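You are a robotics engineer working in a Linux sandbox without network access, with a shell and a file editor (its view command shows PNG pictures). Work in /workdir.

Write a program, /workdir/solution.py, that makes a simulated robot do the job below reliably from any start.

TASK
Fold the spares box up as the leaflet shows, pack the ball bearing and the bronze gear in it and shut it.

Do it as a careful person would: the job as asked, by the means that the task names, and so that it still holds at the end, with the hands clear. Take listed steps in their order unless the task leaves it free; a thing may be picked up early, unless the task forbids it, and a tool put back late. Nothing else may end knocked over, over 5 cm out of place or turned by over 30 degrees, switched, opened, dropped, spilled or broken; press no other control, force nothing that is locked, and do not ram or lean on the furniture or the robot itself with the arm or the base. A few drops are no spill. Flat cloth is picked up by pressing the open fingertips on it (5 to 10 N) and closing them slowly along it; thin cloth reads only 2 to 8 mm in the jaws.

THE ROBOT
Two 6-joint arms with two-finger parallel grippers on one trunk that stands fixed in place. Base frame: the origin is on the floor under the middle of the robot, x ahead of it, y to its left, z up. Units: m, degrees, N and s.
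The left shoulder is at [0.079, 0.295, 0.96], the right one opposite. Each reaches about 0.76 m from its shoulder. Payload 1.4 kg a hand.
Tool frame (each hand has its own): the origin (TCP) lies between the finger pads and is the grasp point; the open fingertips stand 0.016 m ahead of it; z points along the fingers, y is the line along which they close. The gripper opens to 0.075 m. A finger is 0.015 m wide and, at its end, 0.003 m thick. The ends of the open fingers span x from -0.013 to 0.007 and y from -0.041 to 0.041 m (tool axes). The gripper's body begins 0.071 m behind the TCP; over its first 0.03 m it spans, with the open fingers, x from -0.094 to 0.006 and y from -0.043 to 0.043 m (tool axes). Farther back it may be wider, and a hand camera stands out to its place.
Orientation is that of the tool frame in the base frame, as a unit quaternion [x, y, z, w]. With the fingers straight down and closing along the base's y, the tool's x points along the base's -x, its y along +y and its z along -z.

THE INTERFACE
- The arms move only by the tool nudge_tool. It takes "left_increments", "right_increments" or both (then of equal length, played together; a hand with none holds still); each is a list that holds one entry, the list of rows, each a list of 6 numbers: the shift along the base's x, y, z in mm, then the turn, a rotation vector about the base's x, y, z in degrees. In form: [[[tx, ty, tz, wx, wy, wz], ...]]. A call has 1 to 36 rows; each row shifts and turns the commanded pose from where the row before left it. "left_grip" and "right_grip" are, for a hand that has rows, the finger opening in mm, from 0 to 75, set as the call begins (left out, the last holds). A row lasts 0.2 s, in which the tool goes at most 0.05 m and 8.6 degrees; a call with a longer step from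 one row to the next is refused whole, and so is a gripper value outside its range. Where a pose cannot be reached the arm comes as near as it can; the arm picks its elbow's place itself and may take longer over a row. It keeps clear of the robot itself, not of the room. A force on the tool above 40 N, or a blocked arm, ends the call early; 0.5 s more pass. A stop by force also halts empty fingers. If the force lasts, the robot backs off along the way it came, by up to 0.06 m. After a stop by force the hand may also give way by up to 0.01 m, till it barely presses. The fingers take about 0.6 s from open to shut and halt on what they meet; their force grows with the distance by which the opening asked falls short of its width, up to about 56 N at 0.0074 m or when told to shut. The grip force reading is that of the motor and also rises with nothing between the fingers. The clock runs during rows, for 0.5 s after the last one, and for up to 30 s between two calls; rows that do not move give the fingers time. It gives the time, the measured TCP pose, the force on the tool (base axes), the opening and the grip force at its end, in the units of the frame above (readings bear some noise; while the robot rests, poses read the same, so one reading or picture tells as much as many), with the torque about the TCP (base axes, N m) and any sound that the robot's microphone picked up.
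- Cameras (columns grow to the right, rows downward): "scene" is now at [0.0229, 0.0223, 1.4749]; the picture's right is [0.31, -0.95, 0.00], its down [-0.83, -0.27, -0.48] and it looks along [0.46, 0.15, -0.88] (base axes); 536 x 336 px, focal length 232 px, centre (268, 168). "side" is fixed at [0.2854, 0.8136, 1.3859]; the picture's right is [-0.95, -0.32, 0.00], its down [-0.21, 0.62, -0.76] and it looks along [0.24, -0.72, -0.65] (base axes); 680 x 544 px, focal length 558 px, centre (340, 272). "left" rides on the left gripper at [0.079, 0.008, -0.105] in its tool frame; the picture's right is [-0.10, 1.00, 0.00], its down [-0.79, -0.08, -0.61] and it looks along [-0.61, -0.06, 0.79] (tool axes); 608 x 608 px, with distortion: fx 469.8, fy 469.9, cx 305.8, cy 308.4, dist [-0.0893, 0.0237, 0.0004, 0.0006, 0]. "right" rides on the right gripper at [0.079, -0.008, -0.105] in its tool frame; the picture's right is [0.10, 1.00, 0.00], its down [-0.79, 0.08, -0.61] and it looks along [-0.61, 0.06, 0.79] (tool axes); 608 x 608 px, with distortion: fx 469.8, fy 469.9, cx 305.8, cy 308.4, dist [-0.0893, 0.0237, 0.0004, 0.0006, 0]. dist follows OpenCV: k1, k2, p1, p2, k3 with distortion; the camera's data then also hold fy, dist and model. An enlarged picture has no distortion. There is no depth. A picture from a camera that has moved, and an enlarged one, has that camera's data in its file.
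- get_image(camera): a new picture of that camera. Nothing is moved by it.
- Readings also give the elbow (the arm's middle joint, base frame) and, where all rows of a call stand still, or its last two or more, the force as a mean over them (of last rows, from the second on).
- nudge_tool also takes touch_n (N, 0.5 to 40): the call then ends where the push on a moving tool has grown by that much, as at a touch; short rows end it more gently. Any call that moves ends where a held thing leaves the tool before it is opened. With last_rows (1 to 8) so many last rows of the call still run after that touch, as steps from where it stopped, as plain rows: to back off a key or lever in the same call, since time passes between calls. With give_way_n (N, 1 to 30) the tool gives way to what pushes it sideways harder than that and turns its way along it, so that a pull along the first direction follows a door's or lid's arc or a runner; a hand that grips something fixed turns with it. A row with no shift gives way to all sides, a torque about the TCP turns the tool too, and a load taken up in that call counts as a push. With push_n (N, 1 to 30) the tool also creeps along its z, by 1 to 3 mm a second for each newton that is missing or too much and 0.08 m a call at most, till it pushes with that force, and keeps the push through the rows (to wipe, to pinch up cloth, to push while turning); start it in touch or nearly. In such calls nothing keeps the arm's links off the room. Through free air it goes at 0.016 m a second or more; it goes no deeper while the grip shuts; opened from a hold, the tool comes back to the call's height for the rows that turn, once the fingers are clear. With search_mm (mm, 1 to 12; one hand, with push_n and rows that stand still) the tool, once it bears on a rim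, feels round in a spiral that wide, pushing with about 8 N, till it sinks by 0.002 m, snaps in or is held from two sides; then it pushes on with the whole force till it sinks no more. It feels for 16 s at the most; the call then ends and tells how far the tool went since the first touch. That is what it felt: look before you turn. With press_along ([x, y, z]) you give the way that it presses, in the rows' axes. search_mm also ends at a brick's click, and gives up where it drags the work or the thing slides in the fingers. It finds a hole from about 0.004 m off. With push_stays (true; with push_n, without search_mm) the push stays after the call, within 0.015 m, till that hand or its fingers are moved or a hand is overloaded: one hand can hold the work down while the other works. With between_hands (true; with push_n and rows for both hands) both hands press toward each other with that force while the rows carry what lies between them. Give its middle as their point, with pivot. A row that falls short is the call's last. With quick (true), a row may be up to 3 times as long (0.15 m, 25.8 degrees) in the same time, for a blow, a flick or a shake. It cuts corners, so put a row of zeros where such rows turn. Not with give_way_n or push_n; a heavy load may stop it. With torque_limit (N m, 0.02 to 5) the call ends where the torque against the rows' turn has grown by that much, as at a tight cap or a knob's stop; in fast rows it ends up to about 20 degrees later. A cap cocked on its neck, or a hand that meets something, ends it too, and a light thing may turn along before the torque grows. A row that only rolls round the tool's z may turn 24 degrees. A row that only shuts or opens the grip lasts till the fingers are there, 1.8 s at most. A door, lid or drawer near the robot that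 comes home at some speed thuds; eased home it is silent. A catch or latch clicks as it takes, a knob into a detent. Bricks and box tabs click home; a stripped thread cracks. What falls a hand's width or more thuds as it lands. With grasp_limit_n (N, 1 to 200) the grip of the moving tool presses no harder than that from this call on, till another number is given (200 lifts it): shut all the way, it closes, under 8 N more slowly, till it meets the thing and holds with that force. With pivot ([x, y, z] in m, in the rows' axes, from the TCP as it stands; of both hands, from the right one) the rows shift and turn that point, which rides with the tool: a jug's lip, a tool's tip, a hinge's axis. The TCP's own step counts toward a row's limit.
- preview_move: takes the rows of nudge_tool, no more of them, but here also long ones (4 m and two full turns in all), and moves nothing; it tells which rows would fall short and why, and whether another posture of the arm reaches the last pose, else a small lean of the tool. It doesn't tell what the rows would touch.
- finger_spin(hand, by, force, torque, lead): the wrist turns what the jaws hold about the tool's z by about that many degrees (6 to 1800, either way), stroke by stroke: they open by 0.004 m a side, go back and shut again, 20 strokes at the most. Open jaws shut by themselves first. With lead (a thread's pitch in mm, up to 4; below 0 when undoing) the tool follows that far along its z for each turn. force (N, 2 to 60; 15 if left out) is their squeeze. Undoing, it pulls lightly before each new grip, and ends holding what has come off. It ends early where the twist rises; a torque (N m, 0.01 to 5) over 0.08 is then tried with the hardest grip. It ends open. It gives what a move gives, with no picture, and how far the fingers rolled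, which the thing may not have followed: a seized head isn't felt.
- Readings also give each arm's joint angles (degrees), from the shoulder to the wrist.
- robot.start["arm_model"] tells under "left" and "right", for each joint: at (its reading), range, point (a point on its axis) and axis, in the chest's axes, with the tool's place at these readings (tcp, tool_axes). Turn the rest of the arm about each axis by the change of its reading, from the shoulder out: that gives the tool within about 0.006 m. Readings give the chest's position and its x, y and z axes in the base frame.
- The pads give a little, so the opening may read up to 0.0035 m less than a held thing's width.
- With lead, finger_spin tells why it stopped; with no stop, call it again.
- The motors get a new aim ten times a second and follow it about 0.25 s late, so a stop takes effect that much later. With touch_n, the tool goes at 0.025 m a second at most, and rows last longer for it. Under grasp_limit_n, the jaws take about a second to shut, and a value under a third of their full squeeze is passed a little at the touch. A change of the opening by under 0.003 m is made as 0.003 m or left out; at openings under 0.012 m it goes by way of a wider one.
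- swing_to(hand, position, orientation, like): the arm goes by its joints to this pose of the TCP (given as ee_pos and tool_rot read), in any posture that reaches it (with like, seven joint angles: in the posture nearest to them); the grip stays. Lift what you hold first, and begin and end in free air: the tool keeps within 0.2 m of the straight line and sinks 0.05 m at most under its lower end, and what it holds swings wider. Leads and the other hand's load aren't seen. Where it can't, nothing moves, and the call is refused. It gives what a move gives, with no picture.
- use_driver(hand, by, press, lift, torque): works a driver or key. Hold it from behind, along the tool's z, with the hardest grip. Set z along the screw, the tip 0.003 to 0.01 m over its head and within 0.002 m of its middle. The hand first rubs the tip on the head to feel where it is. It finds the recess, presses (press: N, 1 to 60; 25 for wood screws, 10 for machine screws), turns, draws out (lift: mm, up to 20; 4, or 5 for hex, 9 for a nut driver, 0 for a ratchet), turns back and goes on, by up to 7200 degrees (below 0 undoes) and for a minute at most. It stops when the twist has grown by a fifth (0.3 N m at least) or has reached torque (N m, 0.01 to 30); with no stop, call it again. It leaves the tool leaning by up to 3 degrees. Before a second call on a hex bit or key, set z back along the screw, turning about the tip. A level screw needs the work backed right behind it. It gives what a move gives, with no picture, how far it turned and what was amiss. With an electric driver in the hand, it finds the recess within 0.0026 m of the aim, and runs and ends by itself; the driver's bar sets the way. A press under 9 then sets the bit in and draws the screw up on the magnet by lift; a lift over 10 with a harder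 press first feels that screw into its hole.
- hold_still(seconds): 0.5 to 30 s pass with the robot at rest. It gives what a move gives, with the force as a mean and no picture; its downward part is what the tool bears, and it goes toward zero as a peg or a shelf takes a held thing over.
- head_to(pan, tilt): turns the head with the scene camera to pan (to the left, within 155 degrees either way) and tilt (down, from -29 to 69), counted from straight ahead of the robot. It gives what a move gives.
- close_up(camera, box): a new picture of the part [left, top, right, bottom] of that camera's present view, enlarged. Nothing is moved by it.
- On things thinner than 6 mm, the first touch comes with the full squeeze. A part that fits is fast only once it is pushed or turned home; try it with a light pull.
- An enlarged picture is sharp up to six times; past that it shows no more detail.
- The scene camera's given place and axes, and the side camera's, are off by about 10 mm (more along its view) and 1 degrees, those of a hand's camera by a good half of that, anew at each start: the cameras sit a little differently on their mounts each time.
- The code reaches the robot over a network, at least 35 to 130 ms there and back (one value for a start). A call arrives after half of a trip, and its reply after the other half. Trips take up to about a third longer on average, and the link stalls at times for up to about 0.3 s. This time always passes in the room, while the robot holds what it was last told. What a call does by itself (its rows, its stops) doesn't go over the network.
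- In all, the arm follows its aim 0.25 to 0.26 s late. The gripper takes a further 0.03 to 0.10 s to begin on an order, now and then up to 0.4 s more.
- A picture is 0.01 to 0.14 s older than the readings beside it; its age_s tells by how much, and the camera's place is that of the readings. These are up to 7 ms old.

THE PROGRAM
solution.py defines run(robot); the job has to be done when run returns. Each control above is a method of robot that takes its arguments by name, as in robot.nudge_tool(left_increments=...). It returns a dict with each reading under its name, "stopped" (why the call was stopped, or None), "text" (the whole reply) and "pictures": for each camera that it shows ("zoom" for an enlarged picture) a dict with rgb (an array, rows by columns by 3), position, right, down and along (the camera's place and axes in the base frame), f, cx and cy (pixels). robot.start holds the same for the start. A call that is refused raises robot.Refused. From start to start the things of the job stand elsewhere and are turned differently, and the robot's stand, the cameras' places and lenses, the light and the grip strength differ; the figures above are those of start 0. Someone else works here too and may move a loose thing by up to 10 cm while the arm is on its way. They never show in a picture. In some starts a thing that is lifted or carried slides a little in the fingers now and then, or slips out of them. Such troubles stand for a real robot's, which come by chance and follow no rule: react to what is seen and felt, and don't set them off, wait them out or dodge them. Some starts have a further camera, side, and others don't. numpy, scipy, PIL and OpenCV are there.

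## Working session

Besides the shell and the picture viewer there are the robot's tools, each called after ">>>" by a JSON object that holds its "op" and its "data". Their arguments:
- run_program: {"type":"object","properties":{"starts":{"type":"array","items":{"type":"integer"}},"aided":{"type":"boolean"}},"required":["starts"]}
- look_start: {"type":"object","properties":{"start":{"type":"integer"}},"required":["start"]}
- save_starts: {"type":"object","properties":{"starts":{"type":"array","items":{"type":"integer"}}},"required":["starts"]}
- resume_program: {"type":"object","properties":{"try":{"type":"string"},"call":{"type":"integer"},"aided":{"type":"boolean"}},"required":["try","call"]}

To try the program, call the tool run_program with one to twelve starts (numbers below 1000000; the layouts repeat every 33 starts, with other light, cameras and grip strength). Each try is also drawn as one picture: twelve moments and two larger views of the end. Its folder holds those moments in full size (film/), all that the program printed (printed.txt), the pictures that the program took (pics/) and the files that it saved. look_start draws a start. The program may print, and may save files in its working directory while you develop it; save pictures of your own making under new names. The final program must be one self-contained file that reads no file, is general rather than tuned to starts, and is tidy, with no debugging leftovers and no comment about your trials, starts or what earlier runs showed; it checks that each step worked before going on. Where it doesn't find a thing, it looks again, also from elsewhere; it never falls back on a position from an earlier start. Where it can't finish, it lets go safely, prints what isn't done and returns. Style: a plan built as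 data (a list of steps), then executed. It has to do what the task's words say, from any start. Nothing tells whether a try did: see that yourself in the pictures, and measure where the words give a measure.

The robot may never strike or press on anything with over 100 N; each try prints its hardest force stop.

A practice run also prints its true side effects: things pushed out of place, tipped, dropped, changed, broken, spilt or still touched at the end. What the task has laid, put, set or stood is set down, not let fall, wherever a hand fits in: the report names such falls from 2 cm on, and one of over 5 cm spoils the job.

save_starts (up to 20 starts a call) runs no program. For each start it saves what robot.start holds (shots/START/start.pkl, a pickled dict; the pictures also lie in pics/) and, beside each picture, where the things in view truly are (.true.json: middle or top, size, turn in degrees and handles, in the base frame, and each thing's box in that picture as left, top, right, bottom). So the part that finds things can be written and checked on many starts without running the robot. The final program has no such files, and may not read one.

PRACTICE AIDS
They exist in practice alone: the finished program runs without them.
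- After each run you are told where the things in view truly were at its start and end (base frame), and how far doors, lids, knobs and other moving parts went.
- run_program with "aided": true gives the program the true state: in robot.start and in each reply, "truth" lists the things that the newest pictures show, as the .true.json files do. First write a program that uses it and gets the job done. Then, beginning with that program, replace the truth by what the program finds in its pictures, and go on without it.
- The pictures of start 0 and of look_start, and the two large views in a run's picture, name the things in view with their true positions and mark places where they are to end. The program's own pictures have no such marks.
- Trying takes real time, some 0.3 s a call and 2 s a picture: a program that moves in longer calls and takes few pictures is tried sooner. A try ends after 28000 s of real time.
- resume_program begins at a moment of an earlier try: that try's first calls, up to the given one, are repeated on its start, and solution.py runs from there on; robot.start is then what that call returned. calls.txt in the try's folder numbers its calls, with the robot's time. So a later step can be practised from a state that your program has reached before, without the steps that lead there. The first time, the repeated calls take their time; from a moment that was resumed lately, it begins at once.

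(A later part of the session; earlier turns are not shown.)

```bash
cd /workdir; for s in 5 13; do echo "=== $s"; grep -v "^     f[01]" runs/094_start$s/log.txt | cut -c1-200 | sed -n '/fold the near side/,$p' | grep -v "== "; done; head -24 runs/094_start5/log.txt | cut -c1-150
```

```text
=== 5
 267  458 w 471   > pinch LS 0.78 L hd -72 lean 17 az  44 38
 286  492 w 504    box (451 41 16) d(33.6 -4.6 -0.1) LS 10/16 ag 0.56 0.5s
 286  492 w 504   > pinch LS 0.78 L hd -72 lean 17 az  44 38
 305  527 w 536    box (451 42 16) d(33.3 -4.4 -0.0) LS 20/25 ag 0.56 0.5s
 305  527 w 537   > fold LS 25 1.02 R hd 136 lean 24 az-120 | hd -29 lean 12 az 120
 326  604 w 621    box (453 42 17) d(33.0 -4.6 -0.1) LS 80/83 ag 0.56 0.9s
 326  604 w 622   > fold LS 25 1.02 R hd -46 lean 24 az-150 | hd -59 lean 12 az  90
 346  675 w 693    box (454 42 17) d(33.2 -4.3 -0.0) LS 84/88 LBE -12/-13 LFE -13/-13 ag 0.56 1.0s
 346  675 w 693    place 1.17 (415 35 25) 0s
 346  675 w 693   > slide  1.28 L hd -68 lean  6 az-158 
 356  696 w 715    box (418 36 25) d(33.1 -4.4 0.1) LS 79/83 LBE -12/-13 LFE -13/-13 ag 0.53 0.5s
 356  696 w 715   > pinch RS 1.17 L hd -67 lean 23 az-165 52
 375  731 w 749    box (415 35 25) d(32.7 -4.4 0.1) RS 10/7? LS 80/83 LBE -12/-13 LFE -13/-13 ag 0.55 1.0s
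 375  731 w 749   > pinch RS 1.17 L hd -67 lean 23 az-166 52
 393  768 w 783    box (413 34 24) d(32.7 -4.3 -0.1) RS 33/28? LS 80/83 LBE -13/-13 LFE -13/-13 ag 0.56 1.0s
 393  768 w 784   > fold RS 25 1.02 L hd  14 lean 24 az  90 | hd  -1 lean 12 az-120
 417  844 w 861    box (412 33 24) d(32.6 -4.5 0.1) RS 92/90 LS 80/83? RBE -28/-26 LBE -12/-13 RFE -27/-26? LFE -13/-13 ag 0.57 1.5s
 417  844 w 862   > pinch TOP 0.78 R hd  26 lean 18 az 141 38
 435  878 w 896    box (412 34 24) d(32.9 -4.8 -0.1) RS 92/90 LS 80/83? RBE -28/-26 LBE -12/-13 RFE -27/-26? LFE -13/-13 TOP 8/8 ag 0.58 1.3s
 435  878 w 896   > pinch TOP 0.78 R hd  26 lean 18 az 141 38
 453  914 w 932    box (413 33 24) d(32.5 -4.4 -0.0) RS 91/90 LS 80/83? RBE -28/-26 LBE -12/-13 RFE -27/-26? LFE -13/-13 TOP 14/11 ag 0.57 1.4s
 453  914 w 932   > pinch TOP 0.78 R hd  26 lean 18 az 141 38
 471  949 w 966    box (412 35 24) d(32.2 -4.9 -0.1) RS 91/90 LS 80/83? RBE -28/-26 LBE -12/-13 RFE -28/-26? LFE -13/-13 TOP 16/14 ag 0.58 1.4s
 471  949 w 967   > fold_ear  1.08 R hd -46 lean 24 az-150 | hd  -0 lean  0 az-180
 488 1004 w1034    box (412 35 24) d(32.4 -4.7 -0.1) RS 91/90 LS 69/72? RBE -28/-26 LBE -8/-13 RFE -28/-26? LFE 100/98 TOP 16/14 ag 0.58 1.6s
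 488 1004 w1037    place 0.96 (415 -35 -25) 1s
 488 1004 w1037   > slide  1.28 L hd -99 lean 21 az 171 
 499 1032 w1071    box (413 -35 -26) d(32.6 -4.4 -0.5) RS 91/90 LS 68/71 RBE -28/-26? LBE -2/-13! RFE -27/-26 LFE 95/98 TOP 4/14! ag 0.56 1.0s
 499 1032 w1072   > fold_ear  0.96 R hd  54 lean 36 az -90 | hd  45 lean  0 az-180
 516 1087 w1155    box (412 -35 -26) d(33.0 -4.7 -0.5) RS 92/90 LS 68/71 RBE -28/-27? LBE -2/-13! RFE -8/-8 LFE 95/98 TOP 4/11 ag 0.59 1.7s
 516 1087 w1155   > fold_ear  0.96 R hd  42 lean 36 az-120 | hd  15 lean  0 az-180
 533 1140 w1219    box (412 -34 -26) d(32.9 -4.1 -0.3) RS 86/85 LS 68/72 RBE -29/-27? LBE -2/-13! RFE 88/88 LFE 95/98 TOP 4/12 ag 0.57 1.7s
 533 1140 w1220   > fold_ear  0.96 L hd  -5 lean 36 az  60 | hd  -0 lean  0 az-180
 551 1196 w1295    box (412 -35 -26) d(32.5 -4.7 -0.3) RS 86/85 LS 69/74 RBE -29/-27? LBE 98/94 RFE 89/88 LFE 95/98 TOP 4/12 ag 0.55 1.8s
 551 1196 w1312    place 0.84 (475 35 25) 15s
 551 1196 w1312   > slide  1.28 L hd -82 lean 21 az-172 
 562 1238 w1363    box (472 32 25) d(32.7 -4.7 0.0) RS 85/85? LS 66/71 RBE -28/-27 LBE 94/94 RFE 87/88? LFE 99/98 TOP 14/12 ag 0.54 1.0s
 562 1238 w1364   > fold_ear  0.84 L hd -49 lean 48 az  90 | hd -75 lean  0 az-180
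 582 1298 w1458    box (472 32 25) d(32.8 -4.6 0.0) RS 80/80? LS 66/71 RBE 97/96 LBE 94/94 RFE 87/88? LFE 99/98 TOP 14/12 ag 0.55 1.9s
 582 1298 w1459   > fold RS 97 1 1.02 L hd  74 lean 24 az  90 | hd 120 lean  0 az-180
 598 1344 w1529    box (472 32 25) d(32.7 -4.4 0.0) RS 91/91? LS 66/71 RBE 97/96 LBE 94/94 RFE 87/88? LFE 99/98 TOP 15/12 ag 0.54 1.5s
 598 1344 w1530   > fold LS 97 1 1.02 R hd -58 lean 24 az-120 | hd -75 lean 12 az  90
 613 1384 w1597    box (472 32 25) d(32.6 -4.8 -0.0) RS 91/91? LS 86/88 RBE 97/96 LBE 94/94 RFE 87/88? LFE 99/98 TOP 15/12? ag 0.56 1.6s
 613 1384 w1598    place 1.17 (415 -35 -25) 1s
 613 1384 w1598   > slide  1.28 R hd  82 lean  4 az 172 
 625 1412 w1645    box (419 -34 -25) d(32.5 -4.6 -0.3) RS 92/91 LS 83/85 RBE 97/96? LBE 97/94 RFE 89/88 LFE 96/98 TOP 4/12 ag 0.56 1.0s
 625 1412 w1645   > <lambda>  1.10 R hd -23 lean 17 az -94 | hd  -0 lean 12 az  90
 663 1485 w1784    box (419 -33 -25) d(32.8 -2.6 -0.4) RS 90/91 LS 83/85 RBE 99/95? LBE 100/94 RFE 77/80 LFE 93/98 FW 0/4 TOP 48/93! IW 43/-1! ag 0.52 2.7s
 663 1485 w1785   > fold_ear  1.15 R hd -30 lean 12 az 150 | hd  60 lean  0 az-180
 682 1544 w1857    box (419 -34 -25) d(32.7 -3.6 -0.5) RS 91/91 LS 83/85 RBE 98/95? LBE 100/94 RFE 89/90 LFE 94/98 FW 0/3 TOP 48/84! IW 42/-1! ag 0.58 2.4s
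 682 1544 w1860   > fold LS 97 1 1.02 L hd  44 lean 24 az 120 | hd  75 lean 12 az -90
 696 1583 w1893    box (419 -34 -25) d(32.7 -3.8 -0.5) RS 92/91 LS 86/88 RBE 98/95? LBE 100/94 RFE 89/90 LFE 94/98 FW 1/4 TOP 48/84! IW 42/-1! ag 0.59 2.0s
 696 1583 w1893   > <lambda>  0.96 R hd -24 lean 13 az -86 | hd -39 lean 36 az  90
   ## STOPPED stopped in row 4 (right hand): the held thing left the tool; the commanded pose is now the measured one
   ## heard: click, click
 732 1654 w1978    box (419 -34 -25) d(32.0 -3.0 -0.7) RBE 98/95? LBE 100/94 ag 0.58 1.7s
 732 1654 w1978    place 1.17 (482 -140 25) 0s
 732 1654 w1978   > slide  1.28 R hd  98 lean  1 az-172 
 742 1678 w2005    box (476 -142 25) d(30.8 -3.9 -0.0) RBE 98/95? LBE 96/94 ag 0.57 0.5s
 742 1678 w2005   > pinch RW 1.17 L hd -65 lean 22 az-155 52
 765 1720 w2053    box (476 -143 26) d(30.7 -4.5 -0.1) RBE 98/95? LBE 96/94 RW 23/15 ag 0.59 1.0s
 765 1720 w2054   > fold RW 22 1.02 L hd  28 lean 24 az  90 | hd -30 lean  0 az-180
 799 1794 w2170    box (476 -143 26) d(30.5 -4.4 -0.1) RBE 98/95? LBE 96/94 RW 99/99 ag 0.60 1.1s
 799 1794 w2170    place 0.94 (512 -140 25) 0s
 799 1794 w2170   > slide  1.28 R hd 115 lean  1 az-155 
 809 1816 w2196    box (504 -142 25) d(31.2 -4.6 0.0) RBE 98/95? LBE 95/94 RW 99/99 ag 0.60 0.5s
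 809 1816 w2196   > pinch LW 0.94 L hd -62 lean 19 az  50 44
 832 1856 w2240    box (506 -142 25) d(31.3 -4.2 -0.2) RBE 98/95? LBE 95/94 RW 100/99 LW 15/20 ag 0.62 1.0s
 832 1856 w2240   > pinch LW 0.94 L hd -63 lean 19 az  50 44
 855 1896 w2285    box (506 -143 25) d(31.5 -4.0 -0.2) RBE 98/95? LBE 95/94 RW 100/99 LW 32/36 ag 0.62 1.2s
 855 1896 w2287   > fold LW 22 1.02 R hd -44 lean 24 az-120 | hd -59 lean 12 az  90
 888 1971 w2402    box (509 -142 26) d(31.4 -4.1 -0.1) RBE 98/95? LBE 95/94 RW 100/99 LW 62/64 ag 0.62 1.2s
 888 1971 w2403   > fold LW 22 1.02 R hd -46 lean 24 az-150 | hd -59 lean 12 az  60
 915 2039 w2503    box (510 -142 26) d(31.4 -4.3 -0.3) RBE 97/95? LBE 95/94 RW 100/99 LW 90/92 ag 0.61 1.2s
 915 2039 w2504   > pinch FLAP 0.94 R hd  23 lean 19 az -89 44
 935 2079 w2550    box (512 -145 26) d(31.7 -5.0 -0.3) RBE 96/95? LBE 94/94 FLAP 8/17! RW 100/99 LW 90/92 ag 0.63 1.3s
 935 2079 w2551   > pinch FLAP 0.94 R hd  23 lean 19 az -89 44
   ## STOPPED stopped in row 2 (right hand): the held thing left the tool; the commanded pose is now the measured one
 959 2120 w2592    box (512 -145 26) d(31.4 -4.9 -0.3) RBE 96/95? LBE 94/94 FLAP 10/18 RW 100/99 LW 90/92 ag 0.63 1.2s
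 959 2120 w2592   > pinch FLAP 0.94 R hd  23 lean 19 az -89 44
 981 2161 w2635    box (512 -145 25) d(31.5 -5.2 -0.3) RBE 96/95? LBE 94/94 FLAP 24/29 RW 100/99 LW 90/92 ag 0.63 1.3s
 981 2161 w2636   > fold FLAP 1 0.94 L hd  28 lean 24 az  90 | hd -60 lean  0 az-180
1009 2208 w2700    box (512 -145 25) d(31.3 -5.2 -0.4) RBE 96/95? LBE 94/94 FLAP 49/50 RW 100/99 LW 90/92 ag 0.63 1.6s
1009 2208 w2749    place 0.78 (445 -35 12) 45s
1009 2208 w2749   > slide  1.28 R hd 107 lean  1 az-163 
1019 2261 w2801    box (445 -38 12) d(31.5 -4.3 -0.4) RBE 96/95? LBE 96/94 FLAP 49/50 RW 100/99 LW 90/92 ag 0.60 0.8s
1019 2261 w2805   > lift_lid  0.78 L hd  13 lean 32 az-170 | hd  44 lean 12 az -90
   ## STOPPED stopped in row 2 (left hand): the force on the tool passed its limit at 50 N (the readings are from after the stop); the commanded pose is now the measured one
ute
    r=_execute(bench,step,*a)
  File "solution.py", line 2183, in execute
    bench.attempt(move.act, choice)
    ~~~~~~~~~~~~~^^^^^^^^^^^^^^^^^^
  File "solution.py", line 2331, in <lambda>
    setattr(cls,name,lambda s,*a,**k: f(old,s,*a,**k)); return f
                                      ~^^^^^^^^^^^^^^
  File "solution.py", line 2374, in _
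    old(s,f,*a)
    ~~~^^^^^^^^
  File "solution.py", line 2026, in attempt
    act(choice)
    ~~~^^^^^^^^
  File "solution.py", line 2370, in f
    try: act(*a)
         ~~~^^^^
  File "solution.py", line 1660, in lift_lid
    rig.go(side, path[1], within=1.5)
    ~~~~~~^^^^^^^^^^^^^^^^^^^^^^^^^^^
  File "solution.py", line 571, in go
    self.settle(side, within=within)
    ~~~~~~~~~~~^^^^^^^^^^^^^^^^^^^^^
  File "solution.py", line 2331, in <lambda>
    setattr(cls,name,lambda s,*a,**k: f(old,s,*a,**k)); return f
                                      ~^^^^^^^^^^^^^^
  File "solution.py", line 2393, in _
    a=s.arms[side]; log('   settle miss',a.pose()[0]-a.goal[0],'at',a.goal[0],'force',a.force,'tip',tipforce(a)); raise
                                                     ~~~~~~^^^
TypeError: 'NoneType' object is not subscriptable

1026 2280 w2827 box [414, -33, 1] 12.0 RS 90 LS 90 RBE 95 LBE 94 RFE 90 LFE 90 FW 89 TOP 95 IW 84 FLAP 50 RW 99 LW 92?
wall 17:36:55
=== 13
 188  306 w 320   > pinch RS 0.85 L hd -72 lean 20 az  39 44
 206  339 w 354    box (421 35 195) d(-7.4 -0.8 -0.5) RS 13/17 ag 0.59 0.5s
 206  339 w 354   > pinch RS 0.78 L hd -72 lean 20 az  39 44
 225  375 w 391    box (421 35 196) d(-7.4 -0.8 -0.4) RS 26/28 ag 0.60 0.5s
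 225  375 w 392   > fold RS 25 0.87 R hd  96 lean 36 az-120 | hd -29 lean 12 az  90
 248  449 w 477    box (423 36 195) d(-6.7 -0.8 -0.7) RS 89/91 RBE -26/-29 RFE -30/-29 ag 0.61 1.0s
 248  449 w 477    place 1.17 (400 35 205) 0s
 248  449 w 477   > slide  1.28 L hd -68 lean  1 az-158 
 258  469 w 497    box (402 36 205) d(-7.4 -0.5 -0.4) RS 87/89 RBE -27/-29 RFE -30/-29 ag 0.59 0.4s
 258  469 w 497   > pinch LS 1.17 L hd -68 lean 24 az-175 52
   ## STOPPED stopped in row 7 (left hand): the held thing left the tool; the commanded pose is now the measured one
 278  507 w 533    box (400 33 205) d(-7.1 -0.5 -0.5) RS 87/89 LS 20/19 RBE -27/-29 RFE -30/-29 ag 0.60 0.8s
 278  507 w 534   > fold LS 25 1.02 L hd  42 lean 24 az  90 | hd  15 lean 12 az -60
 306  587 w 623    box (399 32 205) d(-7.2 -0.6 -0.5) RS 87/89 LS 87/86 RBE -27/-29 LBE -12/-10? RFE -30/-28 LFE -10/-10 ag 0.62 1.2s
 306  587 w 623   > pinch TOP 0.78 L hd  23 lean 18 az -92 38
 327  625 w 662    box (398 33 205) d(-7.4 -0.5 -0.4) RS 87/89 LS 87/86 RBE -27/-28 LBE -12/-10? RFE -30/-28 LFE -11/-10 TOP 4/6 ag 0.62 1.3s
 327  625 w 662   > pinch TOP 0.78 L hd  23 lean 18 az -92 38
 346  660 w 702    box (397 34 205) d(-7.2 -0.7 -0.5) RS 87/89 LS 87/86 RBE -27/-28 LBE -12/-10? RFE -30/-28 LFE -11/-10 TOP 7/10 ag 0.62 1.5s
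 346  660 w 702   > pinch TOP 0.78 L hd  23 lean 18 az -92 38
 364  694 w 738    box (397 35 205) d(-7.4 -0.4 -0.5) RS 87/89 LS 86/86 RBE -27/-28 LBE -12/-10? RFE -30/-28 LFE -11/-10 TOP 12/13 IW 0/2 ag 0.61 1.4s
 364  694 w 738   > pinch TOP 0.78 L hd  23 lean 18 az -92 38
 385  732 w 773    box (397 36 205) d(-7.1 -0.7 -0.3) RS 87/89 LS 86/86 RBE -28/-28 LBE -11/-10? RFE -29/-28 LFE -11/-10 TOP 14/16 IW 0/2 ag 0.62 1.5s
 385  732 w 773   > pinch TOP 0.78 L hd  22 lean 18 az -93 38
 404  767 w 809    box (396 37 204) d(-7.3 -0.9 -0.5) RS 87/89 LS 86/85 RBE -28/-28 LBE -11/-10? RFE -29/-28 LFE -11/-10 TOP 17/18 IW 0/2 ag 0.62 1.5s
 404  767 w 810   > fold_ear  0.95 L hd  16 lean 24 az 120 | hd 135 lean  0 az-180
 421  824 w 873    box (383 25 212) d(-7.6 -0.8 -0.3) RS 87/89 LS 86/86 RBE -28/-28 LBE -11/-10? RFE -29/-28 LFE -4/-4 TOP 17/18 IW 0/2 ag 0.62 1.8s
 421  824 w 874   > fold_ear  0.96 L hd  48 lean 36 az 150 | hd 120 lean  0 az-180
 446  893 w 948    box (363 15 222) d(-7.4 -0.8 -0.2) RS 87/89 LS 87/86 RBE -27/-28 LBE -11/-10? RFE -38/-28! LFE -4/-4 TOP 12/15 IW 0/2 ag 0.60 1.7s
 446  893 w 949   > fold_ear  0.96 L hd -24 lean 36 az 120 | hd  -0 lean  0 az-180
 465  949 w1013    box (354 -2 232) d(-7.4 -0.7 -0.2) RS 87/89 LS 87/86 RBE -27/-28 LBE -11/-10? RFE -23/-28 LFE -4/-4 TOP 12/15 IW 0/3 ag 0.56 1.7s
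 465  949 w1014   > fold_ear  0.70 L hd  60 lean 24 az 150 | hd  -0 lean  0 az-180
 482 1005 w1096    box (341 -20 243) d(-7.3 -0.1 -0.2) RS 87/89 LS 88/86 RBE -27/-28 LBE -10/-10? RFE -27/-28 LFE -4/-4 TOP 12/15 IW 0/3 ag 0.56 1.6s
 482 1005 w1096 NOT DONE turn in the left front ear
 483 1005 w1098 box [349, -20, 1] -117.0 RS 89 LS 86 RBE -28 LBE -10? RFE -28 LFE -4 TOP 15 IW 3
wall 17:08:06
wall 16:49:48
   0    0 w   0 == find the box and the parts
   4    4 w   6    box (490 317 24) d(31.9 -6.5 -0.0) ag 0.00 head True
   7   10 w  10    things ring [653. -18.   0.] d[34. -7.  0.] gear [ 542. -246.    0.] d[31. -6.  0.]
   8   12 w  12 == sight the blank with both hands
  51   82 w  85    box (490 317 25) d(32.6 -6.7 0.2) ag 0.50 1.2s
  51   82 w  85    sightings [(1, True), (3, True)] front 332
  78  127 w 131    box (490 316 25) d(32.8 -7.0 0.2) ag 0.49 1.2s
  78  127 w 131    sightings [(4, True), (4, True)] front 332
  78  127 w 131 == put the ball bearing aside
  78  127 w 132   > act  0.74 R hd  15 lean 40 az-165 
  78  127 w 132   > take ball bearing 0.74 R hd  15 lean 40 az-165 
   settle miss [-5.6 -2.3 -9.6] at [655.4 -17.1  33.4] force [-0.2  0.8 -1.8] tip [ 2.1 -0.4 -3.4]
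  99  167 w 167    things ring [648. -20.   0.] d[34. -7.  0.] gear [ 542. -246.    0.] d[31. -6.  0.]
 108  178 w 177    box (490 316 25) d(32.8 -7.0 0.2) ag 0.48 1.2s
 108  178 w 177   > act  0.74 R hd  15 lean 40 az-165 
 108  178 w 177   > take ball bearing 0.74 R hd  15 lean 40 az-165 
 137  229 w 229    things ring [ 379. -430.    0.] d[29. -5.  0.] gear [ 542. -246.    0.] d[31. -6.  0.]
 146  240 w 248    box (490 316 25) d(32.8 -7.0 0.2) ag 0.49 1.2s
 146  240 w 248 == put the bronze gear aside
 146  240 w 248   > act  1.23 R hd  60 lean  0 az-180 
 146  240 w 248   > take bronze gear 1.23 R hd  60 lean  0 az-180 
 168  280 w 289    things ring [ 379. -430.    0.] d[29. -5.  0.] gear [ 469. -410.    0.] d[30. -5.  0.]
 177  291 w 301    box (490 316 25) d(32.8 -7.0 0.2) ag 0.48 1.3s
```

View /workdir/runs/094_start49/film.png

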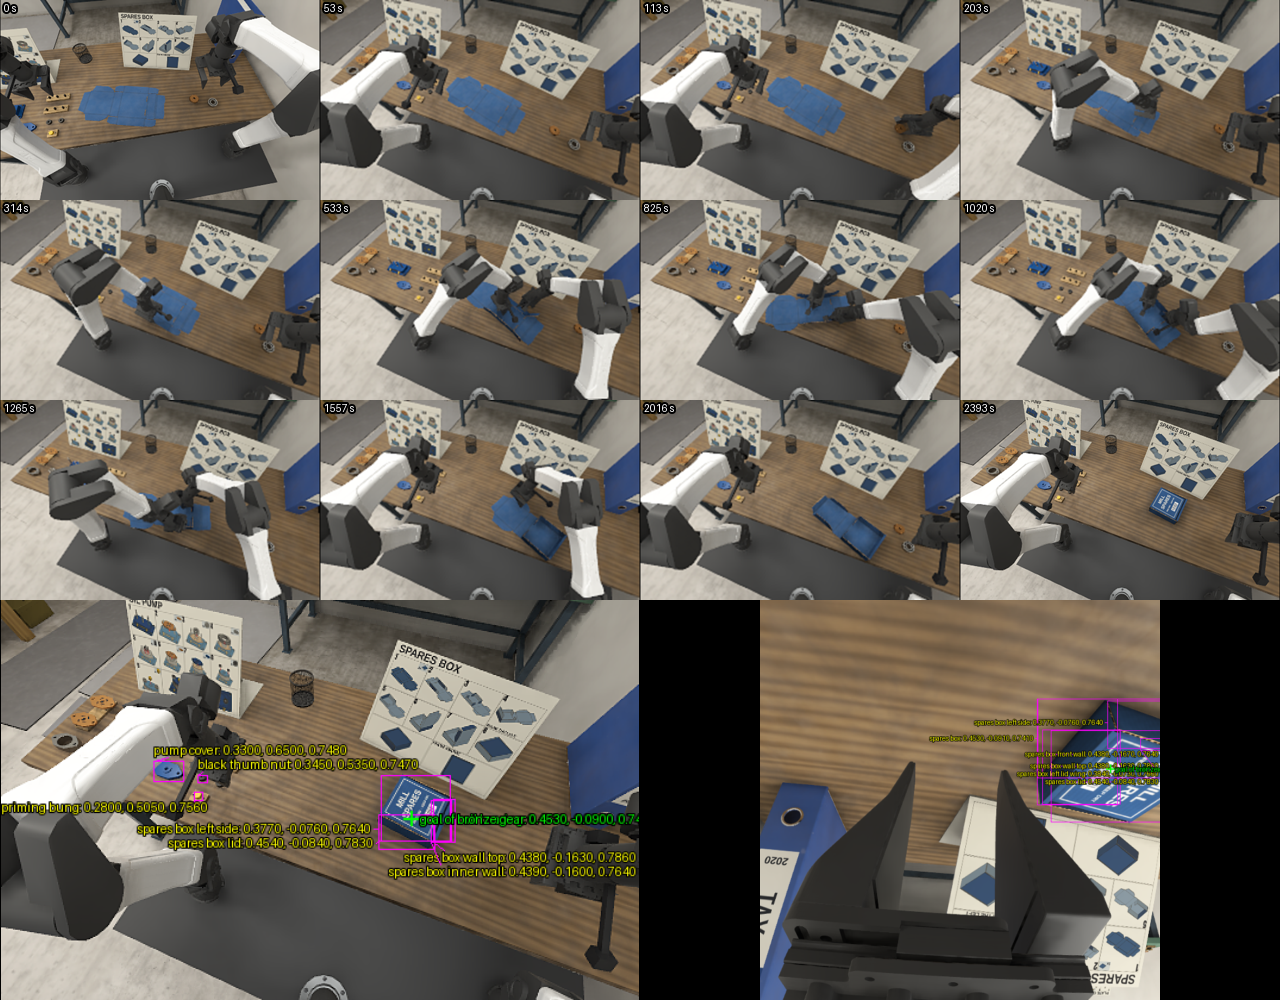

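```bash
cd /workdir; cat dev/h_job.py
```

```text
# ---------------------------------------------------------------- looking, and placing the work

# Poses from which a hand's camera sights the flat blank: shift along x and y, height, heading, lean along x and y.
SIGHTS = ((0, 0, 110, 20, -10, -10), (-20, 40, 70, 60, -10, -15), (10, -70, 80, -10, -15, 0), (-60, 0, 60, 90, 0, -15),
          (30, 0, 60, 90, -20, -20), (-40, -30, 60, -30, 0, 0), (-40, 0, 50, 30, 0, -10), (20, 30, 60, 10, -25, 10))
LATCHED = {"front wall": 89, "wall top": 92, "inner wall": 86} | dict.fromkeys(SIDES + FRONT_EARS, 89)
THINGS_ZONE = vec(200, -520, 0), vec(700, 60, 20)
# Where the box is best worked on: which point of its long axis, at which x, and pairs of its skew and that point's y.
Station = namedtuple("Station", "anchor x skews")
FLAT = Station(0, 410, ((25, 35), (0, 0), (-25, -35)))
TRAY = Station(0, 400, ((25, 35), (-25, -35)))
LID = Station(193, 400, ((32, 40), (-32, -40)))
SHUT = Station(0, 415, ((-10, -40),))


class Bench(Hands):
    """Keeps track of the box and the things by sight, and brings the box to where the hands can work on it."""

    def __init__(self, rig):
        super().__init__(rig)
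        self.tints, self.station, self.agreement, self.bent = None, None, 0, set()

    def survey(self, pan):
        """Find the flat blank, the things and the free table, and correct the head camera by the blank's known shape."""
        rig, flat = self.rig, Box((0, 0), 0)
        self.park(poses=AWAY)
        rig.turn_head(pan)
        self.tints = np.nanpercentile(Overhead(rig.scene, (330, -350), (600, 400), 4).tint, (25, 94))
        self.box = self.searched(rig.scene, flat, range(0, 360, 6))
        if self.locate_head():
            self.find_things()
            self.table = Table(rig.scene, self.tints, self.box, self.things.values())
        self.park()

    def searched(self, view, box, yaws):
        return Likeness(Overhead(view, (130, -450), (850, 650), 4), self.tints, box).placed(box, yaws)

    def close_view(self, *boxes):
        corners = np.concatenate([corners_of(box) for box in boxes])
        view = self.rig.scene_view(corners.min(0) - [25, 35, 0], corners.max(0) + [0, 35, 0])
        shadow = view.p + (corners - view.p) * view.p[2] / (view.p[2] - corners[:, 2:])
        return view, shadow.min(0) - 35, shadow.max(0) + 35

    def outline(self):
        points, ways = outline_points()
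        return self.box.centre + points @ rot_z(self.box.yaw).T, ways @ rot_z(self.box.yaw).T

    def locate_head(self):
        """Take the head camera's height and tilt from the flat blank; its place over the table and its heading stay."""
        scene, (view, low, high) = self.rig.scene, self.close_view(self.box)
        self.box = Likeness(Overhead(view, low, high), self.tints, self.box).refined(self.box, [], (2, 1))
        if locate_camera(view, *self.outline(), (self.box.centre - view.p) @ view.R, (12, 8, 4, 3, 3, 3)) is None:
            return False
        turn = -rotvec(view.R @ scene.R.T)[2]
        box = Box(scene.p + rot_z(turn) @ (self.box.centre - view.p), self.box.yaw + turn)
        scene.p, scene.R = view.p, view.R = vec(*scene.p[:2], view.p[2]), rot_z(turn) @ view.R
        likeness = Likeness(Overhead(view, low, high), self.tints, box)
        self.box = likeness.refined(box, [], (1, 0.5, 0.5))
        return likeness.agreement(self.box) > 0.35

    def look(self, expected):
        """See where the box is and how it is folded, after a move that was to leave it as expected. If it is not
        found there, search the table for it, and then once more with the hands out of the way."""
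        old, turn = self.box, wrap(expected.yaw - self.box.yaw)
        touched = [name for name in PANELS if expected.angles[name] != old.angles[name]]
        self.bent |= set(touched)
        most = {name: max(old.angles[name], expected.angles[name]) for name in PANELS}
        starts = [Box(expected.centre, expected.yaw, old.toward(expected, share).angles) for share in ((1, 0.5, 0) if touched else (1,))]
        fits = [self.fitted(starts, [old], np.arange(-9 - max(turn, 0), 10 - min(turn, 0), 3), touched, most)]
        for poses, enough in ((PARKED, 0.5), (AWAY, 0.44)):
            if max(fit[0] for fit in fits) < enough:
                self.park(poses=poses)
                found = self.searched(self.rig.scene_view(), starts[len(starts) // 2], old.yaw + np.arange(-90, 91, 6))
                fits.append(self.fitted([Box(found.centre, found.yaw, start.angles) for start in starts], [], range(-9, 10, 3), touched, most))
                self.park()
        self.agreement, self.box = max(fits, key=lambda fit: fit[0])
        if self.agreement < 0.36:
            raise Failed("the box cannot be made out")

    def fitted(self, starts, others, turns, touched, most):
        """The best fit to a new picture, from several guesses, and how well the picture bears it out."""
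        def loose(box):
            return [name for name in PANELS if name in self.bent and not (box.angles["front wall"] > 80 and name in LATCHED)]

        view, low, high = self.close_view(*starts, *others)
        coarse, fine = [Overhead(view, low, high, step) for step in (2, 1)]
        tints, fits = np.nanpercentile(fine.tint, (25, 94)), []
        for start in starts:
            likeness, free = Likeness(coarse, tints, start, self.things.values(), most), loose(start)
            box = max(start, likeness.placed(start, start.yaw + np.array(turns)), key=likeness.score)
            for names in (touched, free):
                box = likeness.scanned(likeness.refined(box, [], (1, 0.5)), [name for name in free if name in names])
            box = likeness.refined(box, free, (2, 1))
            fits.append((likeness.score(box) - 30 * len(fits), box, start))
        _, box, start = max(fits, key=lambda fit: fit[0])
        likeness, free = Likeness(fine, tints, start, self.things.values(), most), loose(box)
        box = box.folded(LATCHED if box.angles["front wall"] > 80 else {})
        box = likeness.refined(likeness.scanned(likeness.refined(box, free, (1, 1, 0.5)), free), free, (1, 0.5, 0.5))
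        return likeness.agreement(box), box

    def sees(self, name, view, low, high):
        return find_thing(view, name, np.nanpercentile(Overhead(view, low - 90, high + 90, 4).tint, (35, 94)), low, high)

    def find_things(self):
        """Look for both things where they were, round the box and all over the table, with the hands in two postures."""
        missing = list(THINGS)
        for poses in (AWAY, PARKED):
            self.park(poses=poses)
            zones = [(self.box.centre - [130, 130, 0], self.box.centre + [130, 130, 20])] * (self.table is not None and self.latched())
            for low, high in [THINGS_ZONE, *zones, (vec(200, -60, 0), vec(700, 380, 20))]:
                view = self.rig.scene_view(low, high)
                for name in list(missing):
                    if (place := find_thing(view, name, self.tints, low, high)) is not None:
                        self.things[name] = place + CARD * EZ * self.inside(place, 70)
                        missing.remove(name)
                if not missing:
                    return self.park()
        self.park()
        raise Failed("the " + " and the ".join(missing) + " cannot be seen")

    def inside(self, place, within):
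        return np.abs(rot_z(-self.box.yaw) @ (place - self.box.centre) - 3 * EY)[:2].max() < within

    def calibrate(self, poses):
        """Learn where the hands truly are from their cameras' pictures of the flat blank."""
        box, counts = self.box, {side: len(arm.sightings) for side, arm in self.rig.arms.items()}
        for (side, arm), way in zip(self.rig.arms.items(), (-1, 1)):
            axis = np.array([box.at("base", 0, y, 0) for y in range(-100, 201, 20)])
            anchor = axis[norm(axis - vec(420, -20 * way, 0)).argmin()]
            for x, y, z, heading, *lean in poses:
                R = down(way * heading, vec(lean[0], way * lean[1], 0))
                places = anchor + vec(x, way * y, z) + np.outer(range(0, 161, 40), unit((arm.points[0] - anchor) * [1, 1, 0]))
                ways = self.ways(side, [(places, R)] * 3, 75, [box] * 3, (), merit=vec(1, 0.8, 0.6, 0.4, 0.3))
                if len(ways.score) and ways.score[0] > 0.2:
                    self.enter(side, ways.path(0)[0], 75)
                    self.rig.settle(side)
                    view = self.rig.hand_view(side)
                    self.rig.sight(side, view, *self.outline())
                    if arm.tips_seen is None:
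                        self.rig.sight_fingertips(side, view)
                    arm.calibrate()
                    arm.goal = None
            self.park(side)
        self.look(box)
        if moved(box, self.box) > 3:
            for side, arm in self.rig.arms.items():
                del arm.sightings[counts[side]:]
                arm.calibrate()

    def calibrated(self, count):
        return all(len(arm.sightings) >= count and arm.tips_seen for arm in self.rig.arms.values())

    def clearance(self, box):
        points = box.points()
        return min([self.table.room(points).min()] + [norm((points - place)[:, :2]).min() - 30
                                                      for place in self.things.values() if not self.inside(place, 70)])

    def places(self, station):
        """Free places for the box, the likeliest first, and none too like an earlier one."""
        way = np.sign(cosd(self.box.yaw))
        skews = np.arange(-75, 76, 12.5) if self.standing() else [wrap(way * (self.box.yaw - 90) + 90)]
        x, y, skew = grid(range(340, 541, 15), range(-105, 106, 35), skews)
        yaw = 90 + way * (skew - 90)
        centres = vecs(x, way * y, 0) - station.anchor * rot_z(yaw)[..., 1]
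        cost = (np.abs(x - station.x) / 30 + np.min([np.abs(skew - a) / 15 + np.abs(y - b) / 70 for a, b in station.skews], 0)
                + norm(centres - self.box.centre) / 400 + np.abs(wrap(yaw - self.box.yaw)) / 90)
        cost[centres[:, 0] < self.table.front + 72] = np.inf
        while np.isfinite(cost[k := cost.argmin()]):
            box = Box(centres[k], yaw[k], self.box.angles)
            cost[k] = np.inf
            if self.clearance(box) > 14:
                cost += 2 * ((np.abs(x - x[k]) < 20) & (np.abs(y - y[k]) < 40) & (np.abs(skew - skew[k]) < 15))
                yield box

    def best_place(self, station, plan):
        """The place for the box at which a job rates best, with that rating."""
        here, best = self.box, (-9, self.box)
        try:
            for self.box in list(islice(self.places(station), 24)):
                best = max(best, (plan().score, self.box), key=lambda pair: pair[0])
                if best[0] > 0.85:
                    break
        finally:
            self.box = here
        return best

    def shift(self, target):
        """Slide the box to another place, in several goes if need be. It can only be turned by a standing side."""
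        for _ in range(5):
            here = self.box
            target = Box(target.centre, target.yaw if self.standing() else here.yaw, here.angles)
            if norm(target.centre - here.centre) < 10 and abs(wrap(target.yaw - here.yaw)) < 4:
                return
            least = min(self.clearance(here), 12) - 3
            for shares in ((1, 1), (1, 0.5), (0.5, 0.5), (1, 0), (0.5, 0), (0, 1), (0, 0.5)):
                goal = here.toward(target, *shares)
                if (moved(here, goal) > 8 and all(self.clearance(here.toward(goal, share)) > least for share in np.linspace(0.2, 1, 5))
                        and (choice := self.plan_slide(goal)).score > 0.2):
                    break
            else:
                return
            packed = any(self.inside(place, 70) for place in self.things.values())
            self.attempt(self.slide, choice)
            self.look(goal)
            if packed:
                self.find_things()
            if moved(here, self.box) < 4:
                return

    def attempt(self, act, choice):
        try:
            act(choice)
        except Failed as trouble:
            print("Trouble:", trouble)
            self.shun(choice)
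            self.withdraw()

    def prepared(self, plan, station):
        """The way to do a job, after bringing the box to a better place for it if that is needed."""
        for _ in range(3):
            fresh, self.station = station is not self.station, station
            choice = Choice() if fresh else plan()
            if choice.score > 0.65:
                return choice
            score, target = self.best_place(station, plan)
            if score < choice.score + 0.15:
                return choice
            self.shift(target)
        return plan()

    def aside(self, place):
        return place[1] < max(-375, self.table.end + 105)

    def aside_routes(self, name):
        """Ways for a thing to the free table at the right, low over the flat blank."""
        start, others = self.things[name], [place for other, place in self.things.items() if other != name]
        places = vecs(*grid(np.arange(max(self.table.front + 50, 290), 560, 20), range(-430, -330, 20)), 0)
        free = [place for place in places[np.argsort(norm(places - vec(340, -450, 0)))]
                if self.aside(place + 12 * EY) and self.table.room(place[None])[0] > 55 and all(norm(place - other) > 85 for other in others)]
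        return [[start, start + 26 * EZ, (start + place) / 2 + 26 * EZ, place + 26 * EZ, place] for place in free[:7:3]]

    def packing_routes(self, name):
        """Ways for a thing into the box: low over the table, straight or along the lid, and up only to pass the wall."""
        start, box = self.things[name], self.box
        others = [place for other, place in self.things.items() if other != name]
        places = [box.at("base", x, y, CARD) for y in (2, 24, -20) for x in (30, -30)]
        near = box.centre + unit((start - box.centre) * [1, 1, 0]) * min(150, norm(start - box.centre))
        lanes = [((start + near) / 2, near)] + [(box.at("base", x, 290, 0), box.at("base", x, 40, 0)) for x in (128, -128)
                                                if (start - box.centre) @ rot_z(box.yaw)[:, 1] > 120]
        low = 60 if norm(start - box.centre) < 150 else 26
        return [[start, start + low * EZ, far + low * EZ, near + low * EZ, near + 60 * EZ, place + 57 * EZ, place]
                for place in [place for place in places if all(norm(place - other) > 56.5 for other in others)][:2]
                for far, near in lanes if min(far[0], near[0]) > min(self.table.front + 15, start[0] - 1)]


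# ---------------------------------------------------------------- the plan

# A move is planned, and then done with that plan; it is to leave some creases at these angles.
Move = namedtuple("Move", "plan act angles station", defaults=(None, None))
# A step is tried till it is done. move gives the next move from the moves so far; first are steps to see to before each.
Step = namedtuple("Step", "title done move tries needed first", defaults=(True, ()))


def build_plan(bench):
    def angle(name):
        return bench.box.angles[name]

    def unplanned(act):
        return Move(lambda: Choice(1), lambda _: act())

    def pinch(name, station):
        return Move(partial(bench.plan_pinch, name), partial(bench.pinch, name), {name: angle(name) + 8}, station)

    def fold(name, top, dwell, rest, station):
        angles = {panel: angle(panel) - 15 for panel in carried(name) if dwell > 1}
        return Move(partial(bench.plan_fold, name, top), partial(bench.fold, name, top, dwell), angles | {name: rest}, station)

    def fold_up(title, which, top, dwell, rest, least, station):
        """Pinch a flat panel till a finger fits under its edge, then fold it so far over that it springs back to rest."""
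        def move(past):
            name, pinched = which(), [move.act.func == bench.pinch for move in past]
            strokes = len(list(takewhile(bool, pinched[::-1])))
            low = strokes < 3 and bench.box.edge_height(name) < 12 - 1.2 * strokes
            if low or (past and not strokes and angle(name) < min(LOW_FOLD, least - 14)):
                return pinch(name, station)
            return fold(name, top + 3 * (bool(past) and angle(name) > least - 14), dwell, rest, station)

        return Step(f"fold the {title}", lambda: angle(which()) >= least, move, 14)

    def roll(past):
        if past and past[-1].act == bench.roll and bench.box.edge_height("inner wall") < 15:
            return pinch("wall top", TRAY)
        return Move(bench.plan_roll, bench.roll, LATCHED, TRAY)

    def side(rank):
        return sorted(SIDES, key=lambda name: bench.box.crease(name)[0][0])[rank]

    def carry(name, routes, station):
        def act(choice):
            bench.attempt(partial(bench.take, name, partial(bench.sees, name)), choice)
            bench.find_things()

        return lambda past: Move(lambda: bench.plan_take(name, routes(name)), act, {}, station)

    def near_side_jobs():
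        return min(bench.plan_pinch(side(0)), bench.plan_fold(side(0), 150), key=lambda choice: choice.score)._replace(side=None)

    def recalibrate(_):
        bench.locate_head()
        bench.calibrate(SIGHTS[1:])

    def lid_jobs():
        lifted = bench.plan_lift()
        if lifted.score < 0.6:
            return lifted
        box, bench.box = bench.box, bench.box.folded({"back wall": 34})
        score, bench.box = bench.plan_shut().score, box
        return lifted._replace(score=min(lifted.score, max(score, 0.3)))

    ears = [Step(f"turn in the {name}", lambda name=name: angle(name) >= 78,
                 lambda past, name=name: Move(partial(bench.plan_ear, name), bench.fold_ear, {name: 90, PANELS[name][0]: 81}, TRAY), 4)
            for name in FRONT_EARS + BACK_EARS]
    upright = [Step(f"set the {name} upright", lambda name=name: angle(name) >= 85,
                    lambda past, name=name: fold(name, 97, 1, 89, TRAY), 2, False) for name in SIDES]
    top = Step("bend the wall top", lambda: bench.box.edge_height("wall top") > 12, lambda past: pinch("wall top", TRAY), 5, False)
    lift = Step("raise the back wall", lambda: angle("back wall") + angle("lid") / 2 >= 26,
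                lambda past: Move(lid_jobs, bench.lift_lid, {"back wall": 34, "lid": 2}, SHUT), 4)
    shut = {"back wall": 89, "lid": 92, "lid flap": 86} | dict.fromkeys(BACK_EARS + WINGS, 90)
    return [
        Step("find the box and the parts", lambda: bench.table is not None,
             lambda past: unplanned(lambda: bench.survey((0, 20, -15)[len(past)])), 3),
        Step("sight the blank with both hands", lambda: bench.calibrated(2),
             lambda past: unplanned(lambda: bench.calibrate(SIGHTS[3 * len(past) % 6:][:3])), 3, False),
        *[Step(f"put the {name} aside", lambda name=name: bench.aside(bench.things[name]), carry(name, bench.aside_routes, None), 4)
          for name in THINGS],
        Step("sight the blank in the middle", lambda: bench.station is not None and bench.calibrated(7),
             lambda past: Move(near_side_jobs, recalibrate, None, FLAT), 3),
        fold_up("near side", partial(side, 0), 150, 25, 88, 84, FLAT),
        fold_up("far side", partial(side, 1), 154, 25, 88, 85, TRAY),
        top,
        *ears,
        Step("roll the front wall over the ears", bench.latched, roll, 7, first=[*ears[:2], *upright]),
        Step("press the tabs home", lambda: bench.rig.clicks >= 2,
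             lambda past: Move(partial(bench.plan_seat, (0, 42, -42)[len(past)]), bench.seat, {}, TRAY), 3, False),
        *[fold_up(name, partial(str, name), 160, 22, 95, 86, LID) for name in WINGS],
        fold_up("lid flap", lambda: "lid flap", 110, 1, 60, 48, LID),
        lift,
        *[Step(f"pack the {name}", lambda name=name: bench.inside(bench.things[name], 41), carry(name, bench.packing_routes, SHUT), 5)
          for name in THINGS],
        Step("shut the lid", lambda: angle("back wall") > 80 and angle("back wall") + angle("lid") > 173 and angle("lid flap") > 50,
             lambda past: Move(bench.plan_shut, bench.shut, shut, SHUT), 4),
    ]


def execute(bench, step):
    """Try a step till it is seen to be done. Tells whether it is."""
    past, bench.shunned = [], []
    while not step.done() and len(past) < step.tries:
        shunned = bench.shunned
        for earlier in step.first:
            execute(bench, earlier)
        move, bench.shunned = step.move(past), shunned
        past.append(move)
        choice = bench.prepared(move.plan, move.station) if move.station else move.plan()
        if choice.score <= 0:
            print("Trouble: no way was found to", step.title)
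            break
        before = bench.box
        bench.attempt(move.act, choice)
        if move.angles is not None:
            bench.look(before.folded(move.angles))
        if move.angles and all(abs(bench.box.angles[name] - before.angles[name]) < 3 for name in move.angles):
            bench.shun(choice)
    return step.done()


def run(robot):
    bench = Bench(Rig(robot))
    plan = build_plan(bench)
    try:
        while plan and (execute(bench, plan[0]) or not plan[0].needed):
            del plan[0]
    except (Failed, robot.Refused) as trouble:
        print("Trouble:", trouble)
        with suppress(Failed, robot.Refused):
            bench.withdraw()
    print("Not done: " + "; ".join(step.title for step in plan) if plan else "The box is folded, packed and shut.")
```

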